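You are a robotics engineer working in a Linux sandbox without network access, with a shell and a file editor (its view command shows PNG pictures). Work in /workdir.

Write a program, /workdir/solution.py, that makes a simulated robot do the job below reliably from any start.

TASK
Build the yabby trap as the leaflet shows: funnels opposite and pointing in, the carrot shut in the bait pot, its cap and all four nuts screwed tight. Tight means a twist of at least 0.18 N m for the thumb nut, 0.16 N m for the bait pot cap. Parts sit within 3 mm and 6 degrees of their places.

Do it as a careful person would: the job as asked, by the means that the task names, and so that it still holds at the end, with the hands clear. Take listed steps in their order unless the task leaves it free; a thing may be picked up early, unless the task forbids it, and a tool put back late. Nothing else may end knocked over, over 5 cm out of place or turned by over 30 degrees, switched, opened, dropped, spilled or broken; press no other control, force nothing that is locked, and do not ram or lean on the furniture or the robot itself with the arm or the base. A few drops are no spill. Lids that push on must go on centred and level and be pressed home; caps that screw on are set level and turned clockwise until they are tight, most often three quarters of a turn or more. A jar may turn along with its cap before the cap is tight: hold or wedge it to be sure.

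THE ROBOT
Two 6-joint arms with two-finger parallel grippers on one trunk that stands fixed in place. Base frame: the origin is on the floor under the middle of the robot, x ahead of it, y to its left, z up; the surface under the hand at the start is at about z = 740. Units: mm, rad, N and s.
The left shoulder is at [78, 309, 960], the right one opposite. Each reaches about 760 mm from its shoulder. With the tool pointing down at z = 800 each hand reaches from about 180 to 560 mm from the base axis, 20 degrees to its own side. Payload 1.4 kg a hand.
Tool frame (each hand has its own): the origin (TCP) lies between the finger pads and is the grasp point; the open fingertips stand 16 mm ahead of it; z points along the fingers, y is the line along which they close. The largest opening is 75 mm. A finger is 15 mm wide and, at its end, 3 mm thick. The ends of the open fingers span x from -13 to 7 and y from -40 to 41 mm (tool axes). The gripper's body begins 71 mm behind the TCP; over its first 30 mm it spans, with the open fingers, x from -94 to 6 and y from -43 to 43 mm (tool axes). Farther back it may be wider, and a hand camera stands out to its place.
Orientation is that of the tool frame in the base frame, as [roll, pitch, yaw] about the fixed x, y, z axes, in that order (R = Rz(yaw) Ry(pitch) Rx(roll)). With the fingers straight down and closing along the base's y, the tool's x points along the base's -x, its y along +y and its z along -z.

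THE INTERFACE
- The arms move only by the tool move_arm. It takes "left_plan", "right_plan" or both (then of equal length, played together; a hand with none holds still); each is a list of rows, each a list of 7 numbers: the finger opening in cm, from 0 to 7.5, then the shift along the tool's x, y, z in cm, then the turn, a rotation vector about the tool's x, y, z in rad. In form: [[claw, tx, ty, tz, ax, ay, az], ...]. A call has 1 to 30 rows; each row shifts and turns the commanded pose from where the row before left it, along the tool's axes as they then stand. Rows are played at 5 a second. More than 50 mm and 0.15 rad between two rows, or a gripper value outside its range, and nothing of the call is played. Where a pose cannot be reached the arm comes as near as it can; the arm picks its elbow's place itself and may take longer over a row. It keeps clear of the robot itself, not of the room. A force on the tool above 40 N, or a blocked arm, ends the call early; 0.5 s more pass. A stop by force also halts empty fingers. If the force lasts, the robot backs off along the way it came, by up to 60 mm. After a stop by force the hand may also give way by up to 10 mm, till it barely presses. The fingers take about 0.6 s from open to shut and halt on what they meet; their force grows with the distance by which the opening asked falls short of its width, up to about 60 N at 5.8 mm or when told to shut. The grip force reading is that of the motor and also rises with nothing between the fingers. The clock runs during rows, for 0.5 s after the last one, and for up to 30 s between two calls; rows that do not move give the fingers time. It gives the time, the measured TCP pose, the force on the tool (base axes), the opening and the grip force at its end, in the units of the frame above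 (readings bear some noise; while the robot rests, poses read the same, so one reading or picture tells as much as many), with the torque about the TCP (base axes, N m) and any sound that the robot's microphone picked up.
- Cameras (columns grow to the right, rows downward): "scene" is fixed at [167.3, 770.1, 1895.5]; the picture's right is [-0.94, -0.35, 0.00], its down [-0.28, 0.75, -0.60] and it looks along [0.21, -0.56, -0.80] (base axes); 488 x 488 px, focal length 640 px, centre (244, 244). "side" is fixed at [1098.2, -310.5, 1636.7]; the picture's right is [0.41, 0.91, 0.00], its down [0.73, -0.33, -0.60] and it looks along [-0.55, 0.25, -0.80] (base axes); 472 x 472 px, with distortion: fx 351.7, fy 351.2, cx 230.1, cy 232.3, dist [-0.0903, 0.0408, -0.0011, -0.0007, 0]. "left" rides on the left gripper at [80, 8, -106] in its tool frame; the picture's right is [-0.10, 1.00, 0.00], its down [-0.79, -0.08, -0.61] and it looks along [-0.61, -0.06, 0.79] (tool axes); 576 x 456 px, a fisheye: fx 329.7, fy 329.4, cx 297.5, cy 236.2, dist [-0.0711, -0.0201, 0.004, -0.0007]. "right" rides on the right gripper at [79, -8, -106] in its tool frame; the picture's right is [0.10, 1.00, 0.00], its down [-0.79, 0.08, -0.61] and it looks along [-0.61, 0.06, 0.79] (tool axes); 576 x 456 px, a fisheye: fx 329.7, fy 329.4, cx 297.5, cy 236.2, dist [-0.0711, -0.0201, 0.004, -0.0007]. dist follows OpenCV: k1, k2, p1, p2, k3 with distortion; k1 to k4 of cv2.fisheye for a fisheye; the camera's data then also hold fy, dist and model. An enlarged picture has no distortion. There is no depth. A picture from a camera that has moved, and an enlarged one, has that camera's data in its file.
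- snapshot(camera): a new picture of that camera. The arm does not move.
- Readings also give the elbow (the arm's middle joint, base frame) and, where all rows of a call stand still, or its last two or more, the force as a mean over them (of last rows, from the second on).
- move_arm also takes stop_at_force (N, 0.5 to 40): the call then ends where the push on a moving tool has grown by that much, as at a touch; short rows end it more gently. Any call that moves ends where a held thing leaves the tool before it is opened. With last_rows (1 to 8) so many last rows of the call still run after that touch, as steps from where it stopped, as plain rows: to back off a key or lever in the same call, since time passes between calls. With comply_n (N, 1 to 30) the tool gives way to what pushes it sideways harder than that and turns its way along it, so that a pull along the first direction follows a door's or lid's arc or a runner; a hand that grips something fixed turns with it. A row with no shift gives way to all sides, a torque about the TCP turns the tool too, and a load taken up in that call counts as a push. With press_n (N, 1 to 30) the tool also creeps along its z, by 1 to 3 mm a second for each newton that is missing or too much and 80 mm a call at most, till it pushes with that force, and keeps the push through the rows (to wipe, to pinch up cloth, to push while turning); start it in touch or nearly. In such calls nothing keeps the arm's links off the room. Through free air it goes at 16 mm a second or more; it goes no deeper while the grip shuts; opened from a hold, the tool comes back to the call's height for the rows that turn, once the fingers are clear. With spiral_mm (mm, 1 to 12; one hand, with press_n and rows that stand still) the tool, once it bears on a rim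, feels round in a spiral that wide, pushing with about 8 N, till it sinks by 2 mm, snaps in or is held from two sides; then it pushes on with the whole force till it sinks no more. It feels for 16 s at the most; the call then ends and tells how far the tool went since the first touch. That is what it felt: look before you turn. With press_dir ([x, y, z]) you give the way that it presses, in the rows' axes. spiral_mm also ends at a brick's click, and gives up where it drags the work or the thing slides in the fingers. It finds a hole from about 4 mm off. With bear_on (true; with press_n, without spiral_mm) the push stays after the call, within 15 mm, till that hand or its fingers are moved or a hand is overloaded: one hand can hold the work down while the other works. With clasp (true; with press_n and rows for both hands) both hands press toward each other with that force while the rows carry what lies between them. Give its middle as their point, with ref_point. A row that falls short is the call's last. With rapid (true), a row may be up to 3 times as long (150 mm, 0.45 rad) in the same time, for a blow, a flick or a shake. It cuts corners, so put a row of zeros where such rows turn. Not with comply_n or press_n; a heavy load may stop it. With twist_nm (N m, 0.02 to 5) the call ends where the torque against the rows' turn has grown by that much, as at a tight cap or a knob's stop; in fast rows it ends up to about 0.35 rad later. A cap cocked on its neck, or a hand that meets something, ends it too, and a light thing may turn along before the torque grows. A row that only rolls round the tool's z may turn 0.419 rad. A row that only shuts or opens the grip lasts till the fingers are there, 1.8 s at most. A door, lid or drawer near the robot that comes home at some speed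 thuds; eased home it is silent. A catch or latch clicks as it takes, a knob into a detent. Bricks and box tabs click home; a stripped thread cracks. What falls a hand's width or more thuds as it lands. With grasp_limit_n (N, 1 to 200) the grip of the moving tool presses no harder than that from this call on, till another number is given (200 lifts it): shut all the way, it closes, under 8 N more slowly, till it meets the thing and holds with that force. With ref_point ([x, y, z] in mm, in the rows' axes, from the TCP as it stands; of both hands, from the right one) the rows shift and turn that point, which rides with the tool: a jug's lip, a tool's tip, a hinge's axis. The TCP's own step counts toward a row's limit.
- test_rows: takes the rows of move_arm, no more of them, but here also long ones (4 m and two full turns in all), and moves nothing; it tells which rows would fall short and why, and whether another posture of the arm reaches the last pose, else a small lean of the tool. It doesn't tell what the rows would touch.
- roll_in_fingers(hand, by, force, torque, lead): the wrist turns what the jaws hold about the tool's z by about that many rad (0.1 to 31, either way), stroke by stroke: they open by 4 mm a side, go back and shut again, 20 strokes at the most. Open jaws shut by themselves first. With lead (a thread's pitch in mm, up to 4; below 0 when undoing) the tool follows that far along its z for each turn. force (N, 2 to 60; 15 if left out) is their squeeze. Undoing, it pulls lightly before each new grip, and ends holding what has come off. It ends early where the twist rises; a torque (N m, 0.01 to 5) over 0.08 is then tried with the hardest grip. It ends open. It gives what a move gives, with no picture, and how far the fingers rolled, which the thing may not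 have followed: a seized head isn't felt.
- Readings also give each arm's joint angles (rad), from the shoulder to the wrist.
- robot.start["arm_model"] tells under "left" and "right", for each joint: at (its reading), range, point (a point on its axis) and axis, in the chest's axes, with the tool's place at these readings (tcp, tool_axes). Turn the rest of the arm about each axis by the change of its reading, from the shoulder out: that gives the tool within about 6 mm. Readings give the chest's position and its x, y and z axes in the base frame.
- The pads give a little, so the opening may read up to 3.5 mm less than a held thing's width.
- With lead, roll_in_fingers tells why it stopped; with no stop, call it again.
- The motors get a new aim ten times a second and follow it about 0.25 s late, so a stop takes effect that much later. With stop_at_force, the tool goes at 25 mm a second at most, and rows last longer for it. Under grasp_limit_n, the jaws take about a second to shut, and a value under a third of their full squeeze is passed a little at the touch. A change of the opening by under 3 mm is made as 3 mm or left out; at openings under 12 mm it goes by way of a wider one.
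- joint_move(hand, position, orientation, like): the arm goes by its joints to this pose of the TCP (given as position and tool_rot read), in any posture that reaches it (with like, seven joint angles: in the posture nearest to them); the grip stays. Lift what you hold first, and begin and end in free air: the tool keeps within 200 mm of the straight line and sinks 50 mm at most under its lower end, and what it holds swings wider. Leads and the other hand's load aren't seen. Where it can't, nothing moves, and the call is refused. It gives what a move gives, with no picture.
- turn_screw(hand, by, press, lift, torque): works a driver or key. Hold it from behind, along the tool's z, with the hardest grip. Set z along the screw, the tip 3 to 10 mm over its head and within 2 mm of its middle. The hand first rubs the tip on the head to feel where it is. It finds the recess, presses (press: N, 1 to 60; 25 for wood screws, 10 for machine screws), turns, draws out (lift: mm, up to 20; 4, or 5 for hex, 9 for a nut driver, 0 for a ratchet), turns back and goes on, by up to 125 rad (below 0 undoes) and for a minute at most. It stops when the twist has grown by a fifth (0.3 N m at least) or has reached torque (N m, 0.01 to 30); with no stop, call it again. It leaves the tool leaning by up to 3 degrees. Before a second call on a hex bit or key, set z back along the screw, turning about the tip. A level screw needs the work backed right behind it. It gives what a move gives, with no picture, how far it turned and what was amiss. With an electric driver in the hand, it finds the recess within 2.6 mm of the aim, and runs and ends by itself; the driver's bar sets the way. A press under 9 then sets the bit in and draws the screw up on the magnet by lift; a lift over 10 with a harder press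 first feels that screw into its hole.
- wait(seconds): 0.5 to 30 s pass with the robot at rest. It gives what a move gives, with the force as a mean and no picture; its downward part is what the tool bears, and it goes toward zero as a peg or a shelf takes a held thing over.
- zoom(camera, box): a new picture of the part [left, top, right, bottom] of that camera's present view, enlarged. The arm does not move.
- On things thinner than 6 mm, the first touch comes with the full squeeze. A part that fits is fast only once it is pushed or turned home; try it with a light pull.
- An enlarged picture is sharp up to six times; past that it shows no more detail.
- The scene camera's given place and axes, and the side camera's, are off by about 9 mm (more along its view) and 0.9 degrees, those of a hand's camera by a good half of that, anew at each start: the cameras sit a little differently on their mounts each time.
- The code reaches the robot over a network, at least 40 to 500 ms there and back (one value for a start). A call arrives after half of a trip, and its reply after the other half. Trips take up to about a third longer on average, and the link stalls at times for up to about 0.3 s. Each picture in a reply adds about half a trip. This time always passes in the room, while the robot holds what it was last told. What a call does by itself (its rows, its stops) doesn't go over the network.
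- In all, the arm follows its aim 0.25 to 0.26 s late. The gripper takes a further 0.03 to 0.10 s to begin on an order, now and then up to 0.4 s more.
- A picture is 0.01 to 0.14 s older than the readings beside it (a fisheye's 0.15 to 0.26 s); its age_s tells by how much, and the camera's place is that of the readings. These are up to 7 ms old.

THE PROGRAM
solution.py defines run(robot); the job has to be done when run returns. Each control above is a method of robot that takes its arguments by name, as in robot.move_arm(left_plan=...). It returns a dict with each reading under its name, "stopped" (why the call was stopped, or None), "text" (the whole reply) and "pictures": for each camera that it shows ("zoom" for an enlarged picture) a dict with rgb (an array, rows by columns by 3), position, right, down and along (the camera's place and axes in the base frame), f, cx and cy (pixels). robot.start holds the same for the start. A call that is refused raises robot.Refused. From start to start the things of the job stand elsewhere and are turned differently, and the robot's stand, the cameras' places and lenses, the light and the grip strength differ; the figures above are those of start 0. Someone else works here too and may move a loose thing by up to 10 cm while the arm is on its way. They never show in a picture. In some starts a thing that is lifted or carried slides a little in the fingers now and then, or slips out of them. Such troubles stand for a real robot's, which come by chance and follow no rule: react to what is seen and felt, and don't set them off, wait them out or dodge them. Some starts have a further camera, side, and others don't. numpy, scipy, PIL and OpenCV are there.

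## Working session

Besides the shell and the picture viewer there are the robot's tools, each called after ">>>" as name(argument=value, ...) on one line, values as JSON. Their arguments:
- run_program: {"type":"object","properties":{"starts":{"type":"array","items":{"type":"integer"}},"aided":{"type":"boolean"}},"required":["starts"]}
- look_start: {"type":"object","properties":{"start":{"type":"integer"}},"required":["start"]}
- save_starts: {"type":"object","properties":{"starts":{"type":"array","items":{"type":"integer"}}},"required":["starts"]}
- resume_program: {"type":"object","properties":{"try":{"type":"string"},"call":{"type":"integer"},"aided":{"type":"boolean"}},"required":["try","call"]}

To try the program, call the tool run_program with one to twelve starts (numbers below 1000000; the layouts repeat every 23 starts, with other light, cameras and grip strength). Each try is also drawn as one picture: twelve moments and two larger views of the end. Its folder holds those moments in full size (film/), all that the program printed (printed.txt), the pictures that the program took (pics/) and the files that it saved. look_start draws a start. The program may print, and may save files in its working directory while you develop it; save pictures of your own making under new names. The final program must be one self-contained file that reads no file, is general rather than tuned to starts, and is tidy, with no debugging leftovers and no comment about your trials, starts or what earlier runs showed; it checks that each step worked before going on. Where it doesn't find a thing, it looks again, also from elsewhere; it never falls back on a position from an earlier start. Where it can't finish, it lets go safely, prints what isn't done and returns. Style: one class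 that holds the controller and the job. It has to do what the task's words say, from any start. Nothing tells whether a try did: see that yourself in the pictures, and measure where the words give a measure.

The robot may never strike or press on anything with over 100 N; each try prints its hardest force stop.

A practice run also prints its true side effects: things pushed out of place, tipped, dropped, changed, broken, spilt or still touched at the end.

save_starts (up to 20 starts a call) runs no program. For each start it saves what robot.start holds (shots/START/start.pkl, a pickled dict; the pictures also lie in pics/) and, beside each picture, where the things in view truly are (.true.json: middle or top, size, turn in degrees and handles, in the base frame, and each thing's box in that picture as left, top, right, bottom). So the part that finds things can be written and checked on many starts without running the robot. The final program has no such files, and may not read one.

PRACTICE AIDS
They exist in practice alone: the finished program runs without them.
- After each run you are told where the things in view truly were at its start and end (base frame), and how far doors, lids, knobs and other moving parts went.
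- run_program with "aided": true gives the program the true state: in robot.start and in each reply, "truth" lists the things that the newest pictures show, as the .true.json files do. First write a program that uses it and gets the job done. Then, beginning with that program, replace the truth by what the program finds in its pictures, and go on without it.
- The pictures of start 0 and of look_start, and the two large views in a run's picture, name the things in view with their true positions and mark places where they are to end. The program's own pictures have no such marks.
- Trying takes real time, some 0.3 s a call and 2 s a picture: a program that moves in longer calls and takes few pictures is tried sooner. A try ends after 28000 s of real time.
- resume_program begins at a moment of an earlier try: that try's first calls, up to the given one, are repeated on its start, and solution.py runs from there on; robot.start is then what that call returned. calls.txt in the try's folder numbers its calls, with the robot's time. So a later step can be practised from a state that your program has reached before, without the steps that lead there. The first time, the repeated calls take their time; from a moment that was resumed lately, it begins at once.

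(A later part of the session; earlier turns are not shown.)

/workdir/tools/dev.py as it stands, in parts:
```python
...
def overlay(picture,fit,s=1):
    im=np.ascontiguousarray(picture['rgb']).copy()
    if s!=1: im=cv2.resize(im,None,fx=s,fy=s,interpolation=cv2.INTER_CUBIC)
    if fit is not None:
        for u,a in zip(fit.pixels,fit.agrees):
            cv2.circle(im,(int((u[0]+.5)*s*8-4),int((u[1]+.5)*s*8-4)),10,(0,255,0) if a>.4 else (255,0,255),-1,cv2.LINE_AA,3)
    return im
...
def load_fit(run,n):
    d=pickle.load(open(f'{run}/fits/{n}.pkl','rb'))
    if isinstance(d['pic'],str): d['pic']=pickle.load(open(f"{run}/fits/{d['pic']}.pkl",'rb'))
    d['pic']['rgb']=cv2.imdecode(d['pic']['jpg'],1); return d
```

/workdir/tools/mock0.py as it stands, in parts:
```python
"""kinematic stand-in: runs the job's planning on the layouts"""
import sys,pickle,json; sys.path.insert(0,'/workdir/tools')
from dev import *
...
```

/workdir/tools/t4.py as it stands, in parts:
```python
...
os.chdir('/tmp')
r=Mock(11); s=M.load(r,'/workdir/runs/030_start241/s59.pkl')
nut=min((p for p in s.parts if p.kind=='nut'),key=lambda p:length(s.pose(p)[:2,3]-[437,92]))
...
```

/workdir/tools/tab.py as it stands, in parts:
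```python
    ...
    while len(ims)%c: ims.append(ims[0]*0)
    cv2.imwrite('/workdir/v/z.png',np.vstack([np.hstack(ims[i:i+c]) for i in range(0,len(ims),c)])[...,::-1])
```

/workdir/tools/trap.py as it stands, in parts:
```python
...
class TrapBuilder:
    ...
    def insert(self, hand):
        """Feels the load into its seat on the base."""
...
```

```bash
cd /workdir; sed -n 925,1014p runs/041_start330/log.txt | cut -c1-190
```

```text
 291  404     fit 504 side nut match 0.99 level 0.91 n 13 surprise 0.9 stout -0.9 move [ 0.   0.  -0.   0.   0.1 -0. ]
 291  404     fit 505 scene post match 0.64 level 0.43 n 22 surprise 0.2 stout 0.1 move [-0.  0.  0.  0.  0.  0.]
 291  404     fit 506 side post match 0.73 level 0.51 n 14 surprise 0.6 stout 0.0 move [ 0.   0.   0.  -0.4  0.2  0.1]
 291  404     fit 507 scene post match 0.65 level 0.51 n 26 surprise 0.1 stout 0.0 move [-0. -0.  0.  0. -0. -0.]
 291  404     fit 508 side post match 0.63 level 0.33 n 15 surprise 0.3 stout -0.3 move [ 0.  0.  0. -0.  0. -0.]
 291  404     fit 509 scene post match 0.60 level 0.56 n 25 surprise 1.1 stout -0.9 move [ 0.  -0.  -0.   0.8 -0.   0. ]
 291  404     fit 510 side post match 0.42 level 0.40 n 20 surprise 1.1 stout -0.4 move [-0.   0.   0.1 -1.2  0.  -0.4] LOW
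 291  404     fit 511 scene post match 0.62 level 0.66 n 16 surprise 0.7 stout -0.7 move [-0.  0.  0. -0. -0. -0.]
 291  404     fit 512 side post match 0.70 level 0.60 n 10 surprise 1.2 stout -0.1 move [ 0.   0.   0.1 -1.1  0.3 -0.1]
 291  404     > search
 291  404    > take cap@279,-418 choice(right tilt 0 at [ 1.  -0.3 26. ] goal P(323 4 785 y61 t0) cost 0.70)
 291  404     > go right P(280 -420 826 y119 t0) P(280 -420 796 y119 t0) P(280 -420 766 y119 t0) P(280 -420 801 y119 t0)
 293  411     fit 513 right cap match 0.85 level 0.89 n 92 surprise 1.5 stout 0.8 move [-0.  -0.2 -0.   1.1 -0.3  0.4]
 295  414     fit 514 right cap match 0.83 level 0.90 n 71 surprise 1.4 stout 1.1 move [ 0.  -0.1 -0.   0.2  0.3  0.3]
 296  416     grip 0 r tcp [ 279.8 -420.2  764.7] lag [ -5   0   9  -4 -10  -9] F [-0.2, 0.1, 2.5] T [-0.07, -0.02, 0.0] gap 50.2 56.8
 297  417   < fetch cap@279,-419 
 297  417   > insert right
 297  417    > go right P(322 5 836 y-15 t0) P(322 5 811 y-15 t0) P(322 5 810 y-15 t0)
 299  430    > aim_at right P(323 4 798 y-180 t0) [right]
 300  430     fit 515 right base match 0.89 level 0.89 n 291 surprise 1.6 stout -0.5 move [ 0.1 -0.2  0.   0.2  0.9  0.1]
 300  430     fit 516 right cap match 0.66 level 0.65 n 49 surprise 1.5 stout 0.7 move [-0.2 -1.4  0.1 -1.   0.6  0.7]
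 300  430     fit 517 right cap match 0.70 level 0.67 n 54 surprise 1.3 stout 0.1 move [ 0.2 -4.4 -1.5 -1.4  0.8  1.4]
 300  430     fit 518 right cap match 0.68 level 0.66 n 53 surprise 0.5 stout -0.1 move [ 0.6 -3.8 -2.1 -1.5  0.9  1.7]
 301  430     fit 519 right base match 0.87 level 0.87 n 230 surprise 1.1 stout -0.8 move [ 0.  -0.  -0.   0.  -0.   0.1]
 301  430     fit 520 right cap match 0.63 level 0.62 n 79 surprise 1.9 stout 0.6 move [ 0.3 -1.2  0.3  0.2  0.2  0.1]
 301  430    < aim_at True 
 302  432    > aim_at right P(323 5 786 y-180 t0) [right]
 303  432     fit 521 right base match 0.87 level 0.87 n 287 surprise 0.9 stout -0.6 move [-0.  -0.  -0.  -0.2 -0.3 -0.1]
 303  432     fit 522 right cap match 0.68 level 0.65 n 53 surprise 1.0 stout 0.7 move [-0.1 -0.1  0.1 -0.4 -0.   0.2]
 303  432     fit 523 right cap match 0.69 level 0.65 n 53 surprise 0.6 stout 0.2 move [-0.2 -0.4  0.8 -0.7 -0.   0.7]
 303  432     fit 524 right cap match 0.69 level 0.67 n 52 surprise 0.6 stout 0.1 move [-1.2 -0.4 -3.9 -0.5 -0.2  0.6]
 304  432     fit 525 right base match 0.89 level 0.90 n 187 surprise 1.2 stout -1.0 move [-0. -0. -0.  0.  0.  0.]
 304  432     fit 526 right cap match 0.68 level 0.65 n 80 surprise 1.9 stout 0.3 move [ 0.  -0.4  0.1  0.2  0.   0.2]
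 304  432    < aim_at True 
 305  435    pushed miss [-0.6  0.5  2.6] r tcp [318.5   6.  810. ] lag [ 4 11  8 -9 10  3] F [0.7, -1.0, 2.9] T [-0.06, 0.09, 0.04] gap 50.2 57.3
 305  435    > wiggle right P(323 4 786 y-180 t0) 1.50
 306  441     pushed miss [-1.3 -0.4  0.3] r tcp [317.9   5.1 809.7] lag [ -5   8  11   7 -14  -3] F [0.8, 3.0, 3.1] T [-0.12, 0.03, -0.02] gap 50.2 56.8
 306  441    < wiggle [-1.3 -0.3  0.3] 
 306  441   > screw cap@323,4 right
 307  442    grip 0 r tcp [318.    4.9 809.6] lag [-3  7 13  4 -9  3] F [-2.1, -1.1, 1.5] T [-0.04, -0.11, -0.01] gap 50.3 24.0
 309  453    pushed miss [ 1.8 -1.8  4.6] r tcp [326.5  -1.7 810.2] lag [ 12  -4  12 -16  -1   8] F [2.9, 1.2, 0.8] T [-0.08, 0.05, 0.02] gap 50.3 24.6
 310  454    grip 75 r tcp [325.9  -1.6 809.1] lag [ 7 -1  2 -5 -1  6] F [1.1, -1.1, -0.1] T [-0.03, 0.02, 0.03] gap 75.0 0.1
 311  458    pushed miss [ 0.2 -0.8  0. ] r tcp [322.3   3.8 811.7] lag [ -4 -19  15 -13   2  -5] F [1.2, 3.4, -1.4] T [-0.03, 0.02, -0.05] gap 75.0 0.1
 312  458    fit 527 right base match 0.83 level 0.88 n 282 surprise 2.3 stout -0.5 move [-0.  -0.1 -0.3  1.6 -1.1  0.2]
 312  458    fit 528 right cap match 0.08 level 0.10 n 56 surprise 0.6 stout 0.1 move [ 0.  -0.   0.  -0.1 -0.2 -1.2] LOW
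 315  464    grip 0 r tcp [323.8   5.8 811.2] lag [ 0 -2  4 -6  4  1] F [-0.7, 0.4, 0.5] T [0.02, 0.01, -0.02] gap 27.4 21.6
 315  464    > release right
 316  465     pushed miss [-0.4  0.1  0.1] r tcp [323.5   6.  811.3] lag [ 0 -4  2  3  3 -1] F [2.4, 2.3, 0.8] T [-0.05, 0.02, 0.05] gap 27.4 20.7
 317  466     grip 75 r tcp [323.7   5.7 811.2] lag [ 1 -4  1  4  3  0] F [0.4, 1.0, 0.2] T [0.02, 0.03, -0.02] gap 74.6 0.0
 318  468   < screw SETBACK the fingers missed the cap
 318  468  < mount SETBACK the fingers missed the cap
 318  468  > recover
 318  468   > search
 318  468  > mount cap
 318  468   > height_over_seat cap@323,3
 319  468    fit 529 right base match 0.86 level 0.88 n 269 surprise 2.4 stout -0.6 move [ 0.1 -0.1  0.1 -0.4  1.3  0.7]
 319  468    fit 530 right cap match 0.12 level 0.13 n 43 surprise 0.6 stout -0.2 move [ 0.   0.  -0.   0.2 -0.1  1.3] LOW
 319  468    fit 531 right cap match 0.20 level 0.19 n 41 surprise 2.5 stout -0.7 move [-0.   0.   0.   1.8  3.6 -0.4] LOW
 319  468    fit 532 right cap match 0.27 level 0.25 n 41 surprise 2.5 stout -0.5 move [-0.1  0.1  0.1 -7.2  7.3 -4.4] LOW
 320  468    fit 533 left base match 0.81 level 0.84 n 199 surprise 1.4 stout -0.1 move [ 0.  -0.   0.1 -1.  -0.5 -0.4]
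 320  468    fit 534 left cap match 0.20 level 0.19 n 14 surprise 1.5 stout -0.2 move [-0.   0.  -0.   0.2 -0.1 -4.7] LOW
 320  468    fit 535 left cap match 0.32 level 0.20 n 14 surprise 4.4 stout -1.8 move [  0.   -0.    0.   -1.4  -2.7 -11.8] LOW
 320  468    fit 536 left cap match 0.31 level 0.17 n 14 surprise 3.2 stout -0.9 move [ -0.   -0.   -0.   -1.2 -10.2  -8.1] LOW
 320  468    > view right [cap@322,3 base@322,3] [324.    3.7 799.1] [170 350]
 321  473    < view True 
 322  473    fit 537 right base match 0.76 level 0.75 n 371 surprise 2.0 stout -0.5 move [ 0.1  0.1 -0.  -0.8  1.7  0.2]
 322  473    fit 538 right cap match 0.16 level 0.20 n 34 surprise 2.5 stout 0.4 move [-0.  -0.   0.  -0.4 -0.  -7.8] LOW
 322  473    fit 539 right cap match 0.19 level 0.15 n 34 surprise 3.7 stout -0.5 move [-0.  -0.   0.   2.5  3.6 -8.3] LOW
 322  473    fit 540 right cap match 0.38 level 0.28 n 28 surprise 4.0 stout -0.4 move [ -0.    0.1   0.  -10.8   3.2 -11.7] LOW
 322  473    > view left [cap@322,4 base@322,4] [324.    3.7 799.1] [170 350]
 323  478    < view True 
 324  478    fit 541 left base match 0.79 level 0.80 n 330 surprise 1.5 stout -0.4 move [-0.  -0.  -0.   0.4 -1.2  0.1]
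 324  478    fit 542 left cap match 0.22 level 0.30 n 33 surprise 3.9 stout -1.9 move [ -0.1  -0.    0.   -0.2  -0.1 -11.1] LOW
 324  478    fit 543 left cap match 0.25 level 0.25 n 33 surprise 4.2 stout -1.4 move [ -0.1  -0.   -0.   -3.1  -1.7 -11.2] LOW
 324  478    fit 544 left cap match 0.27 level 0.18 n 36 surprise 3.1 stout 1.2 move [ -0.    0.    0.    0.2 -12.9  -3.4] LOW
 324  478    > view right [cap@322,3 base@322,3] [324.    3.7 799.1] [170 350]
 325  484    < view True 
 326  484    fit 545 right base match 0.81 level 0.83 n 439 surprise 2.2 stout -0.4 move [ 0.  -0.   0.1 -0.6  1.7  0.5]
 326  484    fit 546 right cap match 0.17 level 0.22 n 37 surprise 4.4 stout -0.2 move [  0.    0.    0.    0.2   0.1 -14.3] LOW
 326  484    fit 547 right cap match 0.27 level 0.24 n 38 surprise 5.1 stout -1.8 move [  0.1  -0.   -0.   -3.8   1.3 -13.6] LOW
 326  484    fit 548 right cap match 0.36 level 0.29 n 26 surprise 3.8 stout -0.7 move [  0.2  -0.1  -0.    5.2   0.5 -12.9] LOW
 326  484    > view left [cap@322,4 base@322,4] [324.    3.7 799.1] [170 350]
 327  488    < view True 
 328  488    fit 549 left base match 0.76 level 0.75 n 338 surprise 1.5 stout -0.3 move [ 0.   0.1  0.  -0.6 -0.8 -0.1]
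 328  488    fit 550 left cap match 0.11 level 0.15 n 31 surprise 1.7 stout -1.0 move [-0.  -0.   0.   0.1  0.3  4. ] LOW
 328  488    fit 551 left cap match 0.22 level 0.12 n 32 surprise 2.7 stout -0.1 move [ 0.  -0.1 -0.  -3.7 -2.5 -1. ] LOW
 328  488    fit 552 left cap match 0.22 level 0.13 n 32 surprise 1.2 stout 0.0 move [ 0.1  0.1 -0.  -2.9 -4.3 -1.8] LOW
 328  488    > lose cap@322,4 is not seen in its seat
 328  488    < lose the cap is not seen in its seat 
 328  488   < height_over_seat SETBACK the cap is not seen in its seat
```

```bash
cd /workdir; sed -n 842,909p runs/041_start330/log.txt | grep -v "fit .* \(scene\|side\)" | cut -c1-190; cat > /tmp/w2.py <<'E'
import sys; sys.path.insert(0,'/workdir/tools')
from dev import *
ims=[]
for a in sys.argv[3:]:
    r,n=a.split(':'); import glob; run=sorted(glob.glob('/workdir/runs/*start'+r))[-1] if '_' not in r else '/workdir/runs/'+r
    d=load_fit(run,n); f=d['fit']; im=overlay(d['pic'],f,1)
    S=int(sys.argv[2]); im=cv2.resize(im,(S,int(S*.8)),interpolation=cv2.INTER_AREA); cv2.putText(im,a+(' %.2f'%f.match if f else ''),(5,18),0,.55,(255,255,0),2); ims.append(im)
c=int(sys.argv[1])
while len(ims)%c: ims.append(ims[0]*0)
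cv2.imwrite('/workdir/v/z.png',np.vstack([np.hstack(ims[i:i+c]) for i in range(0,len(ims),c)])[...,::-1])
E
python3 /tmp/w2.py 3 450 330:514 330:518 330:526 330:528 330:530 330:538
```

```text
 267  372  > mount carrot
 267  372   > fetch carrot
 267  372    > recheck
 269  372     > search
 269  372    > take carrot@439,-300 choice(right tilt 0 at [ 1.  0. 54.] goal P(323 3 760 y46 t0) cost 0.72)
 269  372     > go right P(440 -301 854 y180 t0) P(440 -301 824 y180 t0) P(440 -301 794 y180 t0) P(440 -301 829 y180 t0)
 271  376     fit 478 right carrot match 0.95 level 0.93 n 55 surprise 0.9 stout 0.4 move [-0.  -0.   0.  -0.5  0.1 -0.1]
 273  379     fit 479 right carrot match 0.96 level 0.95 n 49 surprise 1.0 stout 0.2 move [-0.  -0.1 -0.   0.4 -0.4  0.2]
 274  382     grip 0 r tcp [ 437.7 -302.2  791.8] lag [-5 -1  8 -7  0  1] F [-4.6, 0.5, 1.0] T [0.08, -0.06, -0.01] gap 27.9 16.6
 275  384   < fetch carrot@437,-302 
 275  384   > insert right
 275  384    > go right P(322 2 863 y-134 t1) P(322 2 838 y-134 t1) P(322 2 812 y-134 t1)
 275  384     > rest left
 276  388     < rest True 
 277  393    > aim_at right P(323 3 798 y46 t0) [right]
 278  393     fit 480 right base match 0.82 level 0.83 n 360 surprise 2.3 stout -0.4 move [-0.   0.1  0.1  0.1  1.6 -0.9]
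 278  393     fit 481 right carrot match 0.77 level 0.73 n 23 surprise 1.2 stout -0.8 move [-0.  -0.7 -0.   0.8  0.3 -0.7]
 279  393     fit 482 right base match 0.92 level 0.92 n 225 surprise 2.2 stout -0.8 move [-0.  -0.1 -0.  -0.1  0.1  0.2]
 279  393     fit 483 right carrot match 0.74 level 0.71 n 46 surprise 1.6 stout -0.3 move [ 0.2  0.4 -0.1  0.3  0.2 -0.4]
 279  393    < aim_at True 
 280  395    > aim_at right P(323 4 786 y46 t0) [right]
 281  395     fit 484 right base match 0.82 level 0.82 n 360 surprise 1.7 stout -0.5 move [-0.1  0.1  0.   0.  -0.1 -0.5]
 281  395     fit 485 right carrot match 0.60 level 0.61 n 24 surprise 0.9 stout -0.5 move [-0.3 -0.2  0.1  0.5 -0.1 -0.5]
 281  395     fit 486 right carrot match 0.64 level 0.64 n 24 surprise 0.7 stout -0.2 move [-0.5 -2.  -0.   2.1 -0.2 -1.2]
 281  395     fit 487 right carrot match 0.66 level 0.67 n 22 surprise 0.2 stout 0.1 move [ 0.1 -1.5  0.   2.3  0.2 -1.9]
 282  395     fit 488 right base match 0.92 level 0.92 n 202 surprise 4.2 stout -0.8 move [ 0.  -0.1 -0.   0.2  0.3  0.4]
 282  395     fit 489 right carrot match 0.63 level 0.65 n 42 surprise 1.0 stout -0.1 move [ 0.2  0.5  0.1  0.   0.2 -0.2]
 282  395    < aim_at True 
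 282  395    > tap_in right P(323 4 786 y46 t0)
 283  397     pushed miss [ 1.  -0.8  1.7] r tcp [322.7   1.3 838.5] lag [ 0 13  3 -2 -2  6] F [0.5, -0.2, 1.5] T [-0.03, 0.01, 0.03] gap 27.9 17.1
 283  397     > wiggle right P(323 4 786 y46 t0) 0
 284  398      pushed miss [-0.8 -1.5 -8.6] r tcp [321.2   0.7 829.9] lag [ 6  9  0 -2  8  1] F [1.7, -0.4, 0.2] T [0.01, 0.02, -0.05] gap 27.9 17.0
 284  398     < wiggle [-1.  -1.9 -9.9] 
 284  398    < tap_in True 
 285  400   > release right
 286  401    pushed miss [ 0.2 -0.7  0.4] r tcp [322.    0.3 815.3] lag [ 3 -6  4 -4  0  1] F [2.6, 2.5, -1.2] T [-0.04, 0.01, -0.04] gap 27.9 16.7
 287  402    grip 54 r tcp [321.7   0.4 815.2] lag [ 2 -5  3 -3  0  0] F [1.0, -0.9, -0.6] T [0.01, -0.03, 0.01] gap 53.7 0.0
 288  404   > height_over_seat carrot@323,4
 289  404    fit 490 right base match 0.82 level 0.83 n 364 surprise 0.8 stout -0.5 move [ 0.   0.  -0.  -0.2 -0.1  0.2]
 289  404   < height_over_seat 0.00 
 289  404  SAVED s289
 289  404  left root [  4.5 -18.9   0.1  -1.1   1.6   1.8] off [ -2.7   7.6  -2.2 -41.  -42.1 -34.7] flex [0.  0.7 0.7 4.6 5.4 0. ] back [-2.2 -0.2 -0.3 -0.  -0.7 -0.3] sag [ 3.8 -0.3  1.7 -
 289  404  right root [  4.5 -22.6   0.    5.9   5.2  -1.7] off [ 5.8  6.6  0.3  9.9 61.5  9.6] flex [0.  0.9 0.7 5.7 3.1 0. ] back [-2.  -0.6 -0.1 -0.2 -0.9 -0.4] sag [ 0.5 -4.7  1.2 -2.4  
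 289  404  > mount cap
```

View /workdir/v/z.png

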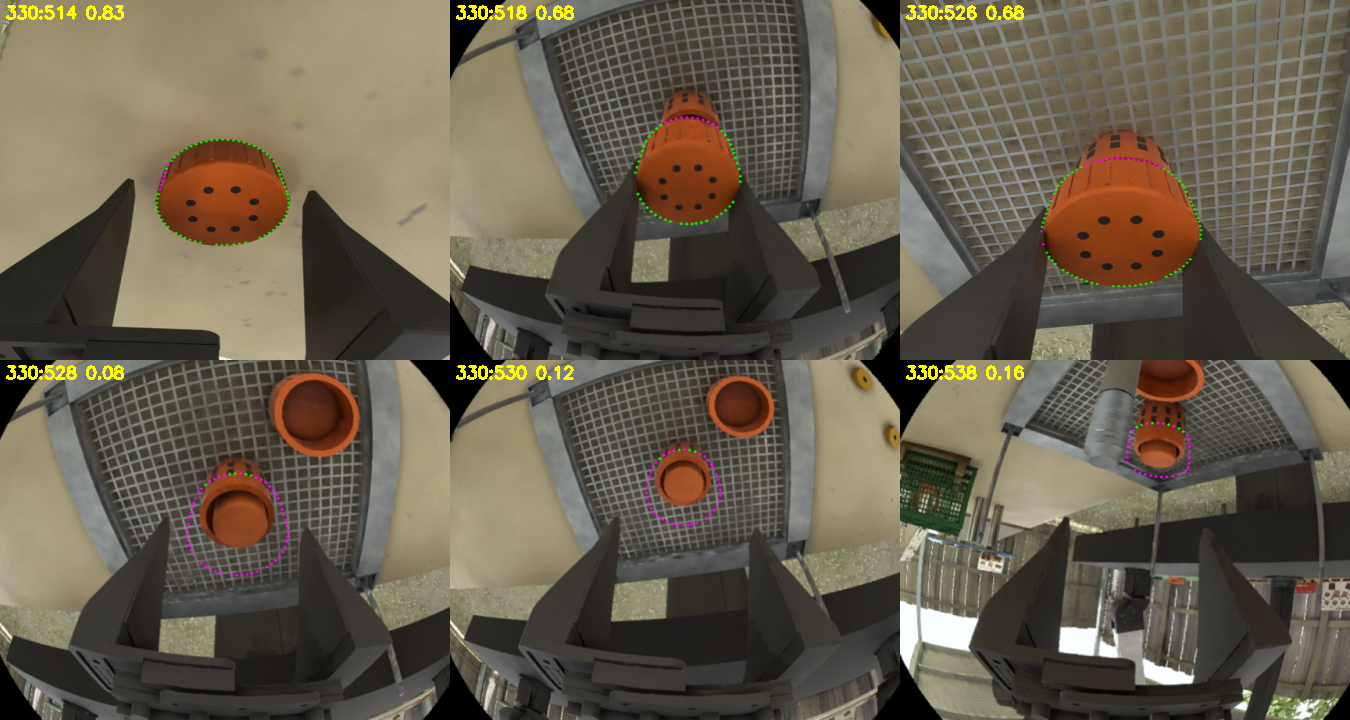

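```bash
cd /workdir; for r in runs/039_* runs/041_*; do echo -n "$(basename $r) "; awk '/> insert/{f=0} /> mount cap/{c=1} c&&/> wiggle/&&!w{w=1} c&&/< wiggle/&&!p{p=1; printf "wig %s %s %s %s| ",$5,$6,$7,$8} c&&/> screw cap/{s=1} s&&/pushed miss/&&n<1{n++; for(i=5;i<=9;i++) printf "%s ",$i; printf "|"} s&&/fit .* cap/&&m<1{m++; print $8, $(NF-3),$(NF-2),$(NF-1),$NF; exit}' $r/log.txt; done; sed -n 1040,1218p runs/041_start330/log.txt | grep -v "fit .* \(scene\|side\|base\)" | cut -c1-150 | head -70
```

```text
039_start315 wig [-2.4 -0.5 0.5] | [-0.2 3.6 1.9] r tcp |0.73 -0. -0.3 -0.2 0.9]
039_start316 wig [ 0.3 1.1 -1.2]| [-1. 2.8 1.5] r tcp |0.72 0. -0.1 -0.2 -0.9]
039_start317 wig [-0. 0.9 0.7] | [-1.4 3.2 0.6] r tcp |0.73 -0. -0.4 0. -0.6]
039_start318 wig [-0.5 -0.9 -1.2] | [-1. 2.5 1.7] r tcp |0.69 0. -0.1 0.1 -0.6]
039_start319 wig [-0.2 0.7 0.2] | [-1.3 1.6 0.8] r tcp |0.74 -0. -0.2 -0. -0.7]
039_start320 wig [ 0.5 -1.3 1.8]| [ 0.9 0. -1. ] |0.78 -0. -0.4 0. -0.9]
039_start321 039_start322 wig [-1.4 0.8 -0. ]| [0.3 2. 4.1] r tcp |0.66 -0. -0.1 -0.2 1.6]
039_start323 wig [ 0.7 -1. -0.2]| [-0.9 0.4 0.3] r tcp |0.73 0. -0.1 -0.2 -0.4]
039_start324 wig [-0.4 0.1 -1.6] | [-0.9 1.2 1.5] r tcp |0.70 0. -0.1 0.1 -0.6]
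039_start325 wig [0.5 1. 2.3] | [ 0. 1.5 -0.7] r |0.77 -0. -0.3 -0.1 -0.4]
039_start326 wig [-1. 1.2 1.7] | [1.4 3. 0.3] r tcp |0.74 0. -0.3 0.1 0.3]
041_start327 wig [-2.5 0.5 0.3] | [-1.1 2.7 2.7] r tcp |0.72 0. 0.1 0. 1.9]
041_start328 wig [ 0.1 -1. -1.5]| [-1.9 1.5 1.4] r tcp |0.75 -0. -0.2 0.2 -0.9]
041_start329 wig [0.4 0.3 1. ]| [-2.4 2.6 0.9] r tcp |0.73 0. -0.3 0.1 -0.2]
041_start330 wig [-1.3 -0.3 0.3] | [ 1.8 -1.8 4.6] r |0.08 -0.1 -0.2 -1.2] LOW
041_start331 041_start345 wig [-2. -0.8 0.2] | [-1.9 2.4 4.1] r tcp |0.69 0. -0.3 -0. 1.6]
041_start346 wig [ 1.5 -1. 2.| [1.1 0.5 0.2] r tcp |0.76 0. -0.3 -0.1 0.7]
041_start348 wig [ 0.4 -0.1 -1.8]| [-0.5 2.2 2. ] r |0.69 0. 0. -0.2 -0.9]
041_start349 wig [0. 0.2 1.9] | [-1.3 2.2 -0.4] r tcp |0.73 -0. -0.3 -0.1 -0.5]
041_start362 wig [-1.3 0.9 0.3] | [1.4 1.6 1.8] r tcp |0.72 0. -0.2 -0. 0.7]
041_start363 wig [ 0.3 -0.3 2.| [-0.4 0.1 -0.4] r tcp |0.74 -0. -0.2 0. 0.3]
041_start367 wig [ 1.3 0.9 -0.3]| [4.5 0.5 1. ] l |0.79 -0. -0.4 0.1 -0.7]
 334  493   > fetch cap
 334  493    > recheck
 336  493     > search
 336  493    > take cap@372,-46 choice(right tilt 0 at [ 1.   0.3 26. ] goal P(323 4 785 y31 t0) cost 0.98)
 336  493     > go right P(374 -48 837 y-165 t1) P(374 -47 807 y-165 t1) P(373 -47 777 y-165 t1) P(373 -47 812 y-165 t1)
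 338  501     fit 591 right cap match 0.77 level 0.79 n 92 surprise 2.2 stout 0.6 move [-0.1 -0.2 -0.   2.3 -3.8 -2.2]
 341  504     fit 592 right cap match 0.79 level 0.84 n 75 surprise 0.8 stout 0.5 move [-0.1 -0.2  0.   0.1  0.1  0.1]
 342  506     grip 0 r tcp [375.8 -49.1 774.2] lag [  6 -18  14  -2   0   1] F [3.6, 1.8, -0.4] T [-0.05, -0.03, 0.0] gap 50.8 57.2
 343  508   < fetch cap@372,-50 
 343  508   > insert right
 343  508    > go right P(321 4 837 y-15 t0) P(321 4 812 y-15 t0) P(321 4 811 y-15 t0)
 343  508     > rest left
 344  511     < rest True 
 346  520    > aim_at right P(323 4 798 y150 t0) [right]
 347  520     fit 594 right cap match 0.62 level 0.60 n 53 surprise 1.1 stout 0.4 move [-0.3 -1.2  0.1 -0.5 -0.2  0.6]
 347  520     fit 595 right cap match 0.66 level 0.64 n 54 surprise 0.6 stout 0.1 move [-0.3 -1.9  0.  -0.8 -0.3  1. ]
 347  520     fit 596 right cap match 0.68 level 0.67 n 52 surprise 0.6 stout 0.1 move [-1.4 -0.2  3.2 -0.8 -0.3  1.1]
 348  520     fit 598 right cap match 0.64 level 0.58 n 80 surprise 1.2 stout 0.4 move [ 0.3 -0.4  0.1 -0.1  0.1  0.2]
 348  520    < aim_at True 
 349  522    > aim_at right P(323 4 786 y150 t0) [right]
 350  522     fit 600 right cap match 0.66 level 0.65 n 52 surprise 0.4 stout 0.2 move [ 0.1 -0.2  0.  -0.2 -0.   0.2]
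 350  522     fit 601 right cap match 0.69 level 0.66 n 52 surprise 0.7 stout 0.1 move [ 1.5 -1.5 -0.5 -0.3  0.1  0.4]
 350  522     fit 602 right cap match 0.71 level 0.68 n 55 surprise 0.4 stout -0.2 move [ 2.1 -1.9 -0.4 -0.5 -0.   0.7]
 351  522     fit 604 right cap match 0.64 level 0.60 n 80 surprise 0.9 stout 0.1 move [ 0.1 -0.2  0.2  0.1  0.1  0.1]
 351  522    < aim_at True 
 352  524    pushed miss [ 1.7  1.9 13.4] r tcp [321.1   7.1 822.2] lag [  2  29  29 -42   0   3] F [0.5, 0.1, 8.9] T [-0.13, 0.18, 0.05] gap 50.8 56.
 352  524    > wiggle right P(323 4 786 y150 t0) 1.50
 353  531     pushed miss [ 2.   1.4 10.7] r tcp [321.4   6.6 821.5] lag [ -4  28  26 -16 -27  -6] F [-1.4, -0.4, 7.8] T [-0.19, 0.04, -0.05] gap 50.8
 353  531    < wiggle [ 2.   1.6 10.8] 
 353  531   > screw cap@322,4 right
 354  532    grip 0 r tcp [321.5   6.6 821.5] lag [ -4  28  25 -14 -27  -6] F [-1.2, 0.1, 7.9] T [-0.17, 0.09, -0.04] gap 51.2 24.1
 356  541    pushed miss [3.4 6.2 5.6] r tcp [326.4   9.2 823.1] lag [ 8 -6 17  7 19  5] F [3.0, 1.9, 0.5] T [-0.03, 0.07, 0.08] gap 51.2 25.2
 357  543    grip 75 r tcp [324.8   6.3 821.6] lag [ 5 -4 10  4 10  4] F [1.6, 1.3, 0.4] T [0.01, -0.02, 0.03] gap 75.0 0.1
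 358  547    pushed miss [ 1.6 -2.5 -1. ] r tcp [323.2   1.9 810.7] lag [  0 -15   5  -2   0  -3] F [1.3, 3.8, -2.2] T [-0.05, 0.01, -0.02] gap 75.0 0
 359  547    fit 606 right cap match 0.10 level 0.11 n 57 surprise 0.5 stout -0.0 move [ 0.  -0.  -0.   0.  -0.2 -1.2] LOW
 361  550    grip 0 r tcp [322.7   3.5 808.3] lag [ 2  5  4 -4  4 -6] F [-0.9, -1.7, 0.9] T [0.03, 0.01, 0.01] gap 50.7 21.8
 363  560    pushed miss [ 2.6 -0.6  3.7] r tcp [326.7   2.  807.9] lag [  8  -8  17 -16   4   4] F [5.8, 4.3, 0.0] T [-0.07, 0.06, -0.02] gap 50.7 21
 364  561    grip 75 r tcp [326.5   2.1 807.7] lag [  7  -9  16 -15   4   3] F [0.4, 0.4, 0.4] T [0.0, 0.0, 0.03] gap 74.6 0.1
 365  565    pushed miss [ 0.2 -1.5 -1. ] r tcp [323.    2.3 808.2] lag [ -2 -18  11  -9   5  -5] F [2.1, 3.8, -1.2] T [-0.01, 0.04, -0.03] gap 74.6 0
 366  565    fit 608 right cap match 0.45 level 0.42 n 62 surprise 5.3 stout 1.5 move [ 0.   0.   0.   0.5 -1.2 15.4] LOW
 368  569    grip 0 r tcp [322.9   2.9 804.3] lag [ 3  3  5  1  8 -1] F [-0.4, 0.7, 1.5] T [0.01, 0.03, -0.03] gap 50.3 21.2
 370  579    pushed miss [2.  0.1 3.2] r tcp [326.5   2.1 803.5] lag [10 -5  8 -3  9  9] F [3.4, 0.2, 1.1] T [0.0, 0.03, 0.05] gap 50.3 22.1
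 371  580    grip 75 r tcp [326.1   2.2 803.4] lag [ 6 -6  9 -4  5  9] F [1.9, 0.4, -0.9] T [-0.02, 0.04, 0.06] gap 75.0 0.0
 372  584    pushed miss [ 0.7 -1.4 -1.3] r tcp [323.9   2.  805.5] lag [ -2 -21  15 -11   5 -10] F [2.2, 3.5, -0.7] T [-0.02, 0.0, -0.02] gap 75.0 0.
 373  584    fit 610 right cap match 0.24 level 0.19 n 58 surprise 1.8 stout 0.9 move [-0.  -0.  -0.  -0.3  0.4  4.6] LOW
 375  588    grip 0 r tcp [324.4   3.3 804.7] lag [ 7 -2  9 -4  5  2] F [-0.7, -2.2, -0.3] T [0.06, 0.01, -0.01] gap 51.0 21.5
 377  598    pushed miss [-0.3  0.3  4.1] r tcp [323.9   3.3 804.7] lag [ 11  -6  12 -15   6  11] F [3.4, 1.0, 1.6] T [-0.07, 0.04, 0.04] gap 51.0 21.
 378  599    grip 75 r tcp [323.8   3.3 804.7] lag [ 11  -6  12 -15   6  11] F [1.4, -0.9, 0.4] T [-0.04, 0.02, 0.04] gap 75.0 0.1
 379  603    pushed miss [ 2.2 -2.3 -0.6] r tcp [325.5   0.9 803.8] lag [ -2 -20  15 -13   6   0] F [1.4, 3.8, -0.8] T [0.0, 0.0, -0.04] gap 75.0 0.1
 380  603    fit 612 right cap match 0.18 level 0.10 n 58 surprise 1.7 stout 0.6 move [ 0.  -0.   0.  -0.  -0.1  6.1] LOW
 382  607    grip 0 r tcp [322.4   3.7 801.1] lag [ 5 -2  5 -1  2  1] F [1.2, 2.4, -0.3] T [-0.01, 0.0, -0.02] gap 50.7 22.0
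 384  618    pushed miss [ 3.3 -1.3  3.5] r tcp [328.2   0.1 800.6] lag [ 12 -14  27 -27   6  11] F [3.3, 1.6, 0.9] T [-0.03, -0.03, 0.08] gap 50.8 20
 385  619    grip 75 r tcp [325.8   0.7 799.1] lag [  6  -9  11 -10   4   8] F [2.9, 1.4, 0.0] T [-0.02, 0.07, 0.07] gap 74.8 0.0
 386  623    pushed miss [ 1.7 -1.3 -0.6] r tcp [325.    2.1 801.4] lag [  0 -19  16 -12   4   0] F [1.6, 3.1, -1.2] T [-0.05, 0.01, -0.03] gap 74.8 0
 387  623    fit 614 right cap match 0.22 level 0.17 n 59 surprise 2.0 stout 0.5 move [ 0.   0.  -0.   0.  -0.1  7.9] LOW
 389  626    grip 0 r tcp [323.3   2.1 799. ] lag [ 6 -3  6 -5  6  0] F [0.9, 1.8, 0.2] T [-0.03, -0.02, 0.0] gap 50.3 21.7
 391  637    pushed miss [2.8 1.4 3.8] r tcp [327.5   3.8 798.7] lag [11 -9 16 -7  6  9] F [3.6, 3.2, 0.4] T [-0.08, 0.01, 0.03] gap 50.3 22.2
 392  638    grip 75 r tcp [325.5   4.  798.3] lag [  8 -10  15 -11   6   7] F [0.8, -0.2, -0.5] T [0.07, -0.01, 0.05] gap 75.0 0.0
 393  643    pushed miss [ 3.1 -2.7  0.6] r tcp [326.5   0.6 800.2] lag [  1 -17  16 -14   7  -4] F [1.2, 2.3, 0.0] T [0.02, 0.02, -0.04] gap 75.0 0.1
 394  643    fit 616 right cap match 0.16 level 0.16 n 49 surprise 3.5 stout 0.9 move [  0.1  -0.    0.   -0.3  -0.8 -12.4] LOW
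 396  646    grip 0 r tcp [323.2   2.6 796.6] lag [ 8  8  7 -6  0 -2] F [-0.9, -2.1, 0.4] T [0.01, -0.03, -0.07] gap 50.0 22.5
 398  655    pushed miss [ 1.4 -0.4  3.2] r tcp [326.1   1.8 795.8] lag [ 13 -13  23 -24   8  15] F [3.7, 0.6, 1.5] T [-0.04, -0.01, 0.03] gap 50.0 21
 399  656    grip 75 r tcp [324.8   0.9 793.4] lag [  9 -12  10 -12   8   5] F [2.5, 0.1, -0.7] T [-0.02, 0.05, 0.06] gap 75.0 0.0
 400  660    pushed miss [ 1.7 -1.9  0.1] r tcp [325.1   1.4 797.2] lag [  2 -16  13 -11   5  -1] F [0.3, 3.9, -1.4] T [-0.03, 0.02, -0.06] gap 75.0 0
 401  660    fit 618 right cap match 0.19 level 0.16 n 61 surprise 2.8 stout -0.7 move [ 0.   0.   0.   0.4  0.  11.1] LOW
 403  664    grip 0 r tcp [323.3   1.9 793.4] lag [ 7  5  8 -8  7  2] F [-1.4, -2.2, 0.7] T [0.02, 0.0, -0.02] gap 49.6 22.0
 405  672    pushed miss [1.9 2.4 3.4] r tcp [326.4   4.7 792.8] lag [ 10 -11  16  -6  10  11] F [1.2, 0.5, -0.5] T [-0.03, -0.01, 0.06] gap 49.6 21.8
 406  674    grip 75 r tcp [326.1   4.5 792.7] lag [  9 -11  17  -8   9  11] F [1.6, 0.9, -0.7] T [0.05, -0.01, 0.04] gap 74.6 0.0
 407  678    pushed miss [ 3.2 -3.8  0.9] r tcp [326.6  -0.5 795.6] lag [  3 -13  10 -11   5   0] F [2.3, 3.2, -1.7] T [-0.01, 0.07, -0.05] gap 74.6 0
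 408  678    fit 620 right cap match 0.14 level 0.14 n 45 surprise 2.5 stout -0.4 move [  0.   -0.    0.    0.   -0.4 -10.7] LOW
```

```bash
cd /workdir; grep -n "SETBACK\|STOPPED\|TEXT\|> lose" runs/041_start367/log.txt | grep -v "twist\|grew\|< mount\|< fetch" | cut -c1-170 | head -24; n=$(grep -n "screw SETBACK the fingers missed the nut" runs/041_start367/log.txt | head -1 | cut -d: -f1); sed -n $((n-45)),$((n))p runs/041_start367/log.txt | cut -c1-150
```

```text
904: 383  610   < haul SETBACK the base cannot be drawn nearer
905: 383  610  < place_base SETBACK the base cannot be drawn nearer
1695: 726 1100   < haul SETBACK the base cannot be drawn nearer
1696: 726 1100  < place_base SETBACK the base cannot be drawn nearer
2487:1064 1584   < haul SETBACK the base cannot be drawn nearer
2488:1064 1584  < place_base SETBACK the base cannot be drawn nearer
4108:1775 2894    TEXT heard: thud
4120:1785 2917   < screw SETBACK the fingers missed the nut
4170:1796 2949    > lose nut@209,-89 is not seen in its seat
4172:1796 2949   < height_over_seat SETBACK the nut is not seen in its seat
4285:1846 3054   < search SETBACK the nut is nowhere to be seen
4286:1846 3054  < recover SETBACK the nut is nowhere to be seen
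4413:1897 3158   < search SETBACK the nut is nowhere to be seen
4414:1897 3158  < recover SETBACK the nut is nowhere to be seen
4541:1947 3269   < search SETBACK the nut is nowhere to be seen
4542:1947 3269  < recover SETBACK the nut is nowhere to be seen
4654:1997 3374   < search SETBACK the nut is nowhere to be seen
4655:1997 3374  < recover SETBACK the nut is nowhere to be seen
4737:2044 3468   < search SETBACK the nut is nowhere to be seen
4738:2044 3468  < recover SETBACK the nut is nowhere to be seen
4835:2093 3571   < search SETBACK the nut is nowhere to be seen
4836:2093 3571  < recover SETBACK the nut is nowhere to be seen
1761 2870    > aim_at right P(210 -90 894 y102 t0) [right]
1762 2870     fit 2482 right base match 0.55 level 0.52 n 371 surprise 1.5 stout 0.5 move [ 0.1 -0.1 -0.1  0.8  0.2  0.6]
1762 2870     fit 2483 right base match 0.54 level 0.52 n 371 surprise 1.3 stout 0.6 move [ 0.  -0.1 -0.2  1.1  0.3  0.6]
1762 2870     fit 2484 right base match 0.54 level 0.51 n 361 surprise 1.0 stout 0.8 move [ 0.  -0.   0.1  1.9  0.3  0.3]
1762 2870     fit 2485 right nut match 0.90 level 0.86 n 18 surprise 0.9 stout -0.7 move [-0.2 -0.2 -0.  -0.  -0.1 -1.5]
1763 2870     fit 2486 right base match 0.63 level 0.61 n 444 surprise 2.7 stout 0.8 move [-0.1 -0.1 -0.1  0.  -0.2  0.2]
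1763 2870     fit 2487 right nut match 0.97 level 0.94 n 29 surprise 1.4 stout -0.2 move [-0.4 -0.3  0.1  0.3 -0.1 -0.1]
1763 2870    < aim_at True 
1765 2874    > aim_at right P(209 -89 882 y102 t0) [right]
1766 2874     fit 2488 right base match 0.57 level 0.54 n 360 surprise 0.9 stout 0.6 move [ 0.  -0.   0.1 -0.3  0.1  0.1]
1766 2874     fit 2489 right base match 0.57 level 0.55 n 357 surprise 0.7 stout 0.5 move [ 0.  -0.   0.1 -0.3  0.2  0.1]
1766 2874     fit 2490 right base match 0.58 level 0.54 n 360 surprise 0.7 stout 0.5 move [ 0.  -0.   0.1 -0.4  0.1  0.1]
1766 2874     fit 2491 right nut match 0.96 level 0.91 n 17 surprise 0.8 stout -0.2 move [-0.5 -0.6 -0.1  0.3 -0.4 -0.9]
1767 2874     fit 2492 right base match 0.64 level 0.62 n 420 surprise 2.6 stout 0.8 move [-0.1 -0.  -0.1 -0.1 -0.3 -0.1]
1767 2874     fit 2493 right nut match 0.96 level 0.92 n 28 surprise 1.4 stout -0.0 move [ 0.4  0.3  0.1 -0.1  0.2  0.7]
1767 2874    < aim_at True 
1767 2874    > tap_in right P(209 -89 882 y102 t0)
1768 2878     pushed miss [-3.8 -6.7 -1.9] r tcp [204.6 -97.  896.6] lag [22 10 -4  6 13 23] F [0.6, 0.4, 2.7] T [0.02, 0.0, 0.0] gap 24.6 59.7
1768 2878     > wiggle right P(209 -89 882 y102 t0) 0
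1769 2880      pushed miss [-3.8 -6.4 -0.4] r tcp [204.6 -96.6 896.1] lag [ 21  26   4 -26  14  22] F [-1.9, -2.9, 6.0] T [0.11, -0.05, 0.01] gap 24.6
1769 2880     < wiggle [-4.  -6.6 -5.5] 
1769 2880     > wiggle right P(205 -96 882 y102 t0) 2
1770 2886      pushed miss [-0.1 -1.5 -0.5] r tcp [204.3 -98.4 895.6] lag [15 14 10  4 19 11] F [0.9, 3.2, 6.6] T [0.01, 0.04, 0.0] gap 24.6 60.6
1770 2886     < wiggle [ 0.  -1.1 -6. ] 
1770 2886    < tap_in True 
1771 2888    grip 0 r tcp [204.2 -98.3 895.5] lag [14 12 11  3 19 12] F [-0.5, 0.7, 5.5] T [0.04, 0.03, -0.03] gap 25.1 15.1
1771 2888    > lower right P(209 -89 876 y102 t0)
1772 2890     pushed miss [-3.8 -7.1  0.5] r tcp [204.6 -97.4 895.5] lag [21 19 -5 -1 17 24] F [-0.3, -3.2, 2.0] T [0.08, -0.03, 0.02] gap 25.1 14.6
1772 2890    > wiggle right P(209 -89 876 y102 t0) 0 0.00 2.00
1773 2891     pushed miss [-4.5 -8.3 -4.5] r tcp [204.  -98.6 890.5] lag [ 21  19   2 -33  10  23] F [-0.1, -2.5, 4.6] T [-0.05, 0.06, 0.01] gap 24.8 
1773 2891    < wiggle [-4.6 -8.8 -4.7] 
1773 2891   > release right
1774 2892    pushed miss [-3.4 -5.9 -2.7] r tcp [ 200.7 -104.5  887.7] lag [18 -9 -4  5 14 15] F [1.3, 3.3, 0.2] T [-0.02, 0.05, 0.0] gap 24.8 13.0
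1775 2894    TEXT heard: thud
1775 2894    grip 48 r tcp [ 201.4 -103.9  887.1] lag [18 -9 -5 11 12 14] F [0.7, 2.3, 0.2] T [-0.07, 0.04, -0.04] gap 47.8 0.0
1776 2896   > screw nut@209,-89 None
1776 2896    > go right P(208 -89 918 y-5 t0) P(209 -90 896 y115 t0)
1779 2904    fit 2494 right base match 0.61 level 0.58 n 216 surprise 2.2 stout 0.1 move [-0.   0.   0.2  1.4  0.5 -0.1]
1779 2904    fit 2495 right base match 0.62 level 0.61 n 215 surprise 1.5 stout 0.9 move [0.  0.  0.4 1.7 0.9 0.1]
1779 2904    fit 2496 right base match 0.63 level 0.62 n 215 surprise 1.1 stout 0.9 move [0.  0.  0.4 1.8 0.9 0.2]
1779 2904    fit 2497 right nut none
1782 2912    grip 0 r tcp [208.6 -90.1 896.3] lag [ 23   2 -19  17  12  25] F [0.1, 0.0, 0.5] T [-0.01, -0.02, 0.04] gap 5.3 24.9
1782 2912    > release right
1783 2913     pushed miss [ 0.  -0.7 -0.2] r tcp [208.6 -90.8 896.1] lag [18  2 -7 19 11 15] F [1.2, 4.3, 1.8] T [-0.09, 0.03, -0.04] gap 5.3 24.2
1784 2915     grip 48 r tcp [208.3 -91.  895.9] lag [17  1 -8 18 10 16] F [-0.2, -0.5, 0.3] T [0.0, 0.0, -0.01] gap 48.1 0.0
1785 2917   < screw SETBACK the fingers missed the nut
```

```bash
cd /workdir; python3 /tmp/w2.py 3 450 367:2488 367:2492 367:2494; n=$(grep -n "> aim_at right P(210 -90 894 y102" runs/041_start367/log.txt | head -1 | cut -d: -f1); sed -n $((n-22)),$((n))p runs/041_start367/log.txt | grep -v "scene\|side"| cut -c1-190; grep "right root" runs/041_start367/log.txt | tail -4 | cut -c1-260; grep -n "> insert\|< tap_in\|pushed miss" runs/041_start367/log.txt | awk -F: '$1>3700 && $1<4090' | grep -A1 "> insert" | cut -c1-150
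```

```text
1745 2820     > search
1745 2820    > take nut@537,-256 choice(right tilt 0 at [ 0.7 -0.7 19. ] goal P(210 -90 876 y102 t0) cost 1.08)
1745 2820     > go right P(538 -258 819 y112 t0) P(538 -258 789 y112 t0) P(538 -258 759 y112 t0) P(538 -258 794 y112 t0)
1748 2840     fit 2479 right nut match 0.82 level 0.82 n 51 surprise 1.5 stout -0.4 move [-0.   0.  -0.1  0.1 -1.3 -0.1]
1751 2845     fit 2480 right nut match 0.86 level 0.89 n 47 surprise 1.5 stout -0.2 move [ 0.  -0.  -0.   0.6 -0.5  0.3]
1754 2849     fit 2481 right nut match 0.86 level 0.88 n 47 surprise 0.6 stout -0.2 move [ 0.   0.   0.   0.2 -0.1  0. ]
1757 2853     grip 0 r tcp [ 538.  -256.5  757.7] lag [  2 -35  40  -4  21   3] F [4.7, 0.7, 0.5] T [0.0, 0.04, -0.02] gap 24.6 60.3
1758 2856   < fetch nut@533,-257 cpu 8
1758 2856   > insert right
1758 2856    > go right P(209 -91 925 y-123 t0) P(209 -91 900 y-123 t0) P(209 -91 893 y-123 t0)
1758 2856     > rest left
1759 2861     < rest True 
1761 2870    > aim_at right P(210 -90 894 y102 t0) [right]
1590 2549  right root [ -0.4 -22.8  -0.1   5.9   2.8  -2.3] off [-5.8  9.7 -5.4 21.6  0.6 -6.1] flex [0.  0.7 0.9 5.2 4.2 0. ] back [-2.5 -0.6 -0.1 -0.1 -0.9 -0.6] sag [ 11.4 -12.5  -2.6   9.   11.2   9.8] tool [ 0.5 -1.2 -0.2  0.8  0.7 -0.7] mount [-3.8 -1.2 
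1642 2632  right root [  0.2 -23.1  -0.1   5.8   2.6  -2.6] off [-5.7 11.5 -6.8 22.5  1.1 -6. ] flex [0.  0.6 0.9 4.9 4.5 0. ] back [-2.5 -0.6 -0.1 -0.2 -0.8 -0.6] sag [  9.7 -21.7  -1.6  17.2  10.3   7.6] tool [ 0.4 -1.1 -0.2  0.8  0.7 -0.9] mount [-3.8 -1.  
1701 2749  right root [  0.4 -23.   -0.1   5.6   2.7  -2.7] off [-5.8 12.2 -7.3 23.5  0.5 -6.7] flex [0.  0.6 0.9 4.3 6.  0. ] back [-2.5 -0.6 -0.1 -0.1 -0.8 -0.6] sag [ 18.4  12.4 -33.2  28.7  18.3  16.3] tool [ 0.6 -1.1 -0.2  0.7  0.5 -0.9] mount [-3.9 -1.5 
1743 2820  right root [  0.6 -23.2  -0.1   5.7   2.7  -2.5] off [-5.7 12.8 -7.1 23.1  0.1 -6.8] flex [0.  0.6 0.9 4.3 5.6 0. ] back [-2.5 -0.6 -0.1 -0.1 -0.8 -0.7] sag [ 14.   -3.3 -16.7  18.8  13.3  14. ] tool [ 0.8 -1.2 -0.2  0.8  0.4 -0.9] mount [-4.  -1.9 
3732:1600 2570   > insert left
3761:1615 2601     pushed miss [ 0.8 -0.9  0.6] l tcp [312.7 -95.  966.1] lag [  3 -27  25 -19  13   7] F [2.5, -4.3, 2.0] T [0.05, 0.06, -0.01] gap 2
--
3858:1670 2694   > insert right
3893:1686 2725     pushed miss [-1.   1.   0.7] r tcp [278.6 132.9 964.9] lag [ 12  31 -48  39  13  17] F [-0.3, -5.7, -2.8] T [0.03, -0.01, 0.04] gap
--
3957:1710 2770   > insert left
4006:1729 2798     pushed miss [-0.3  0.8 -1.1] l tcp [321.8  17.  921.8] lag [  2  -7   1 -14  28   0] F [-0.4, 1.1, -0.7] T [0.0, 0.06, -0.04] gap 2
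--
4071:1758 2856   > insert right
```

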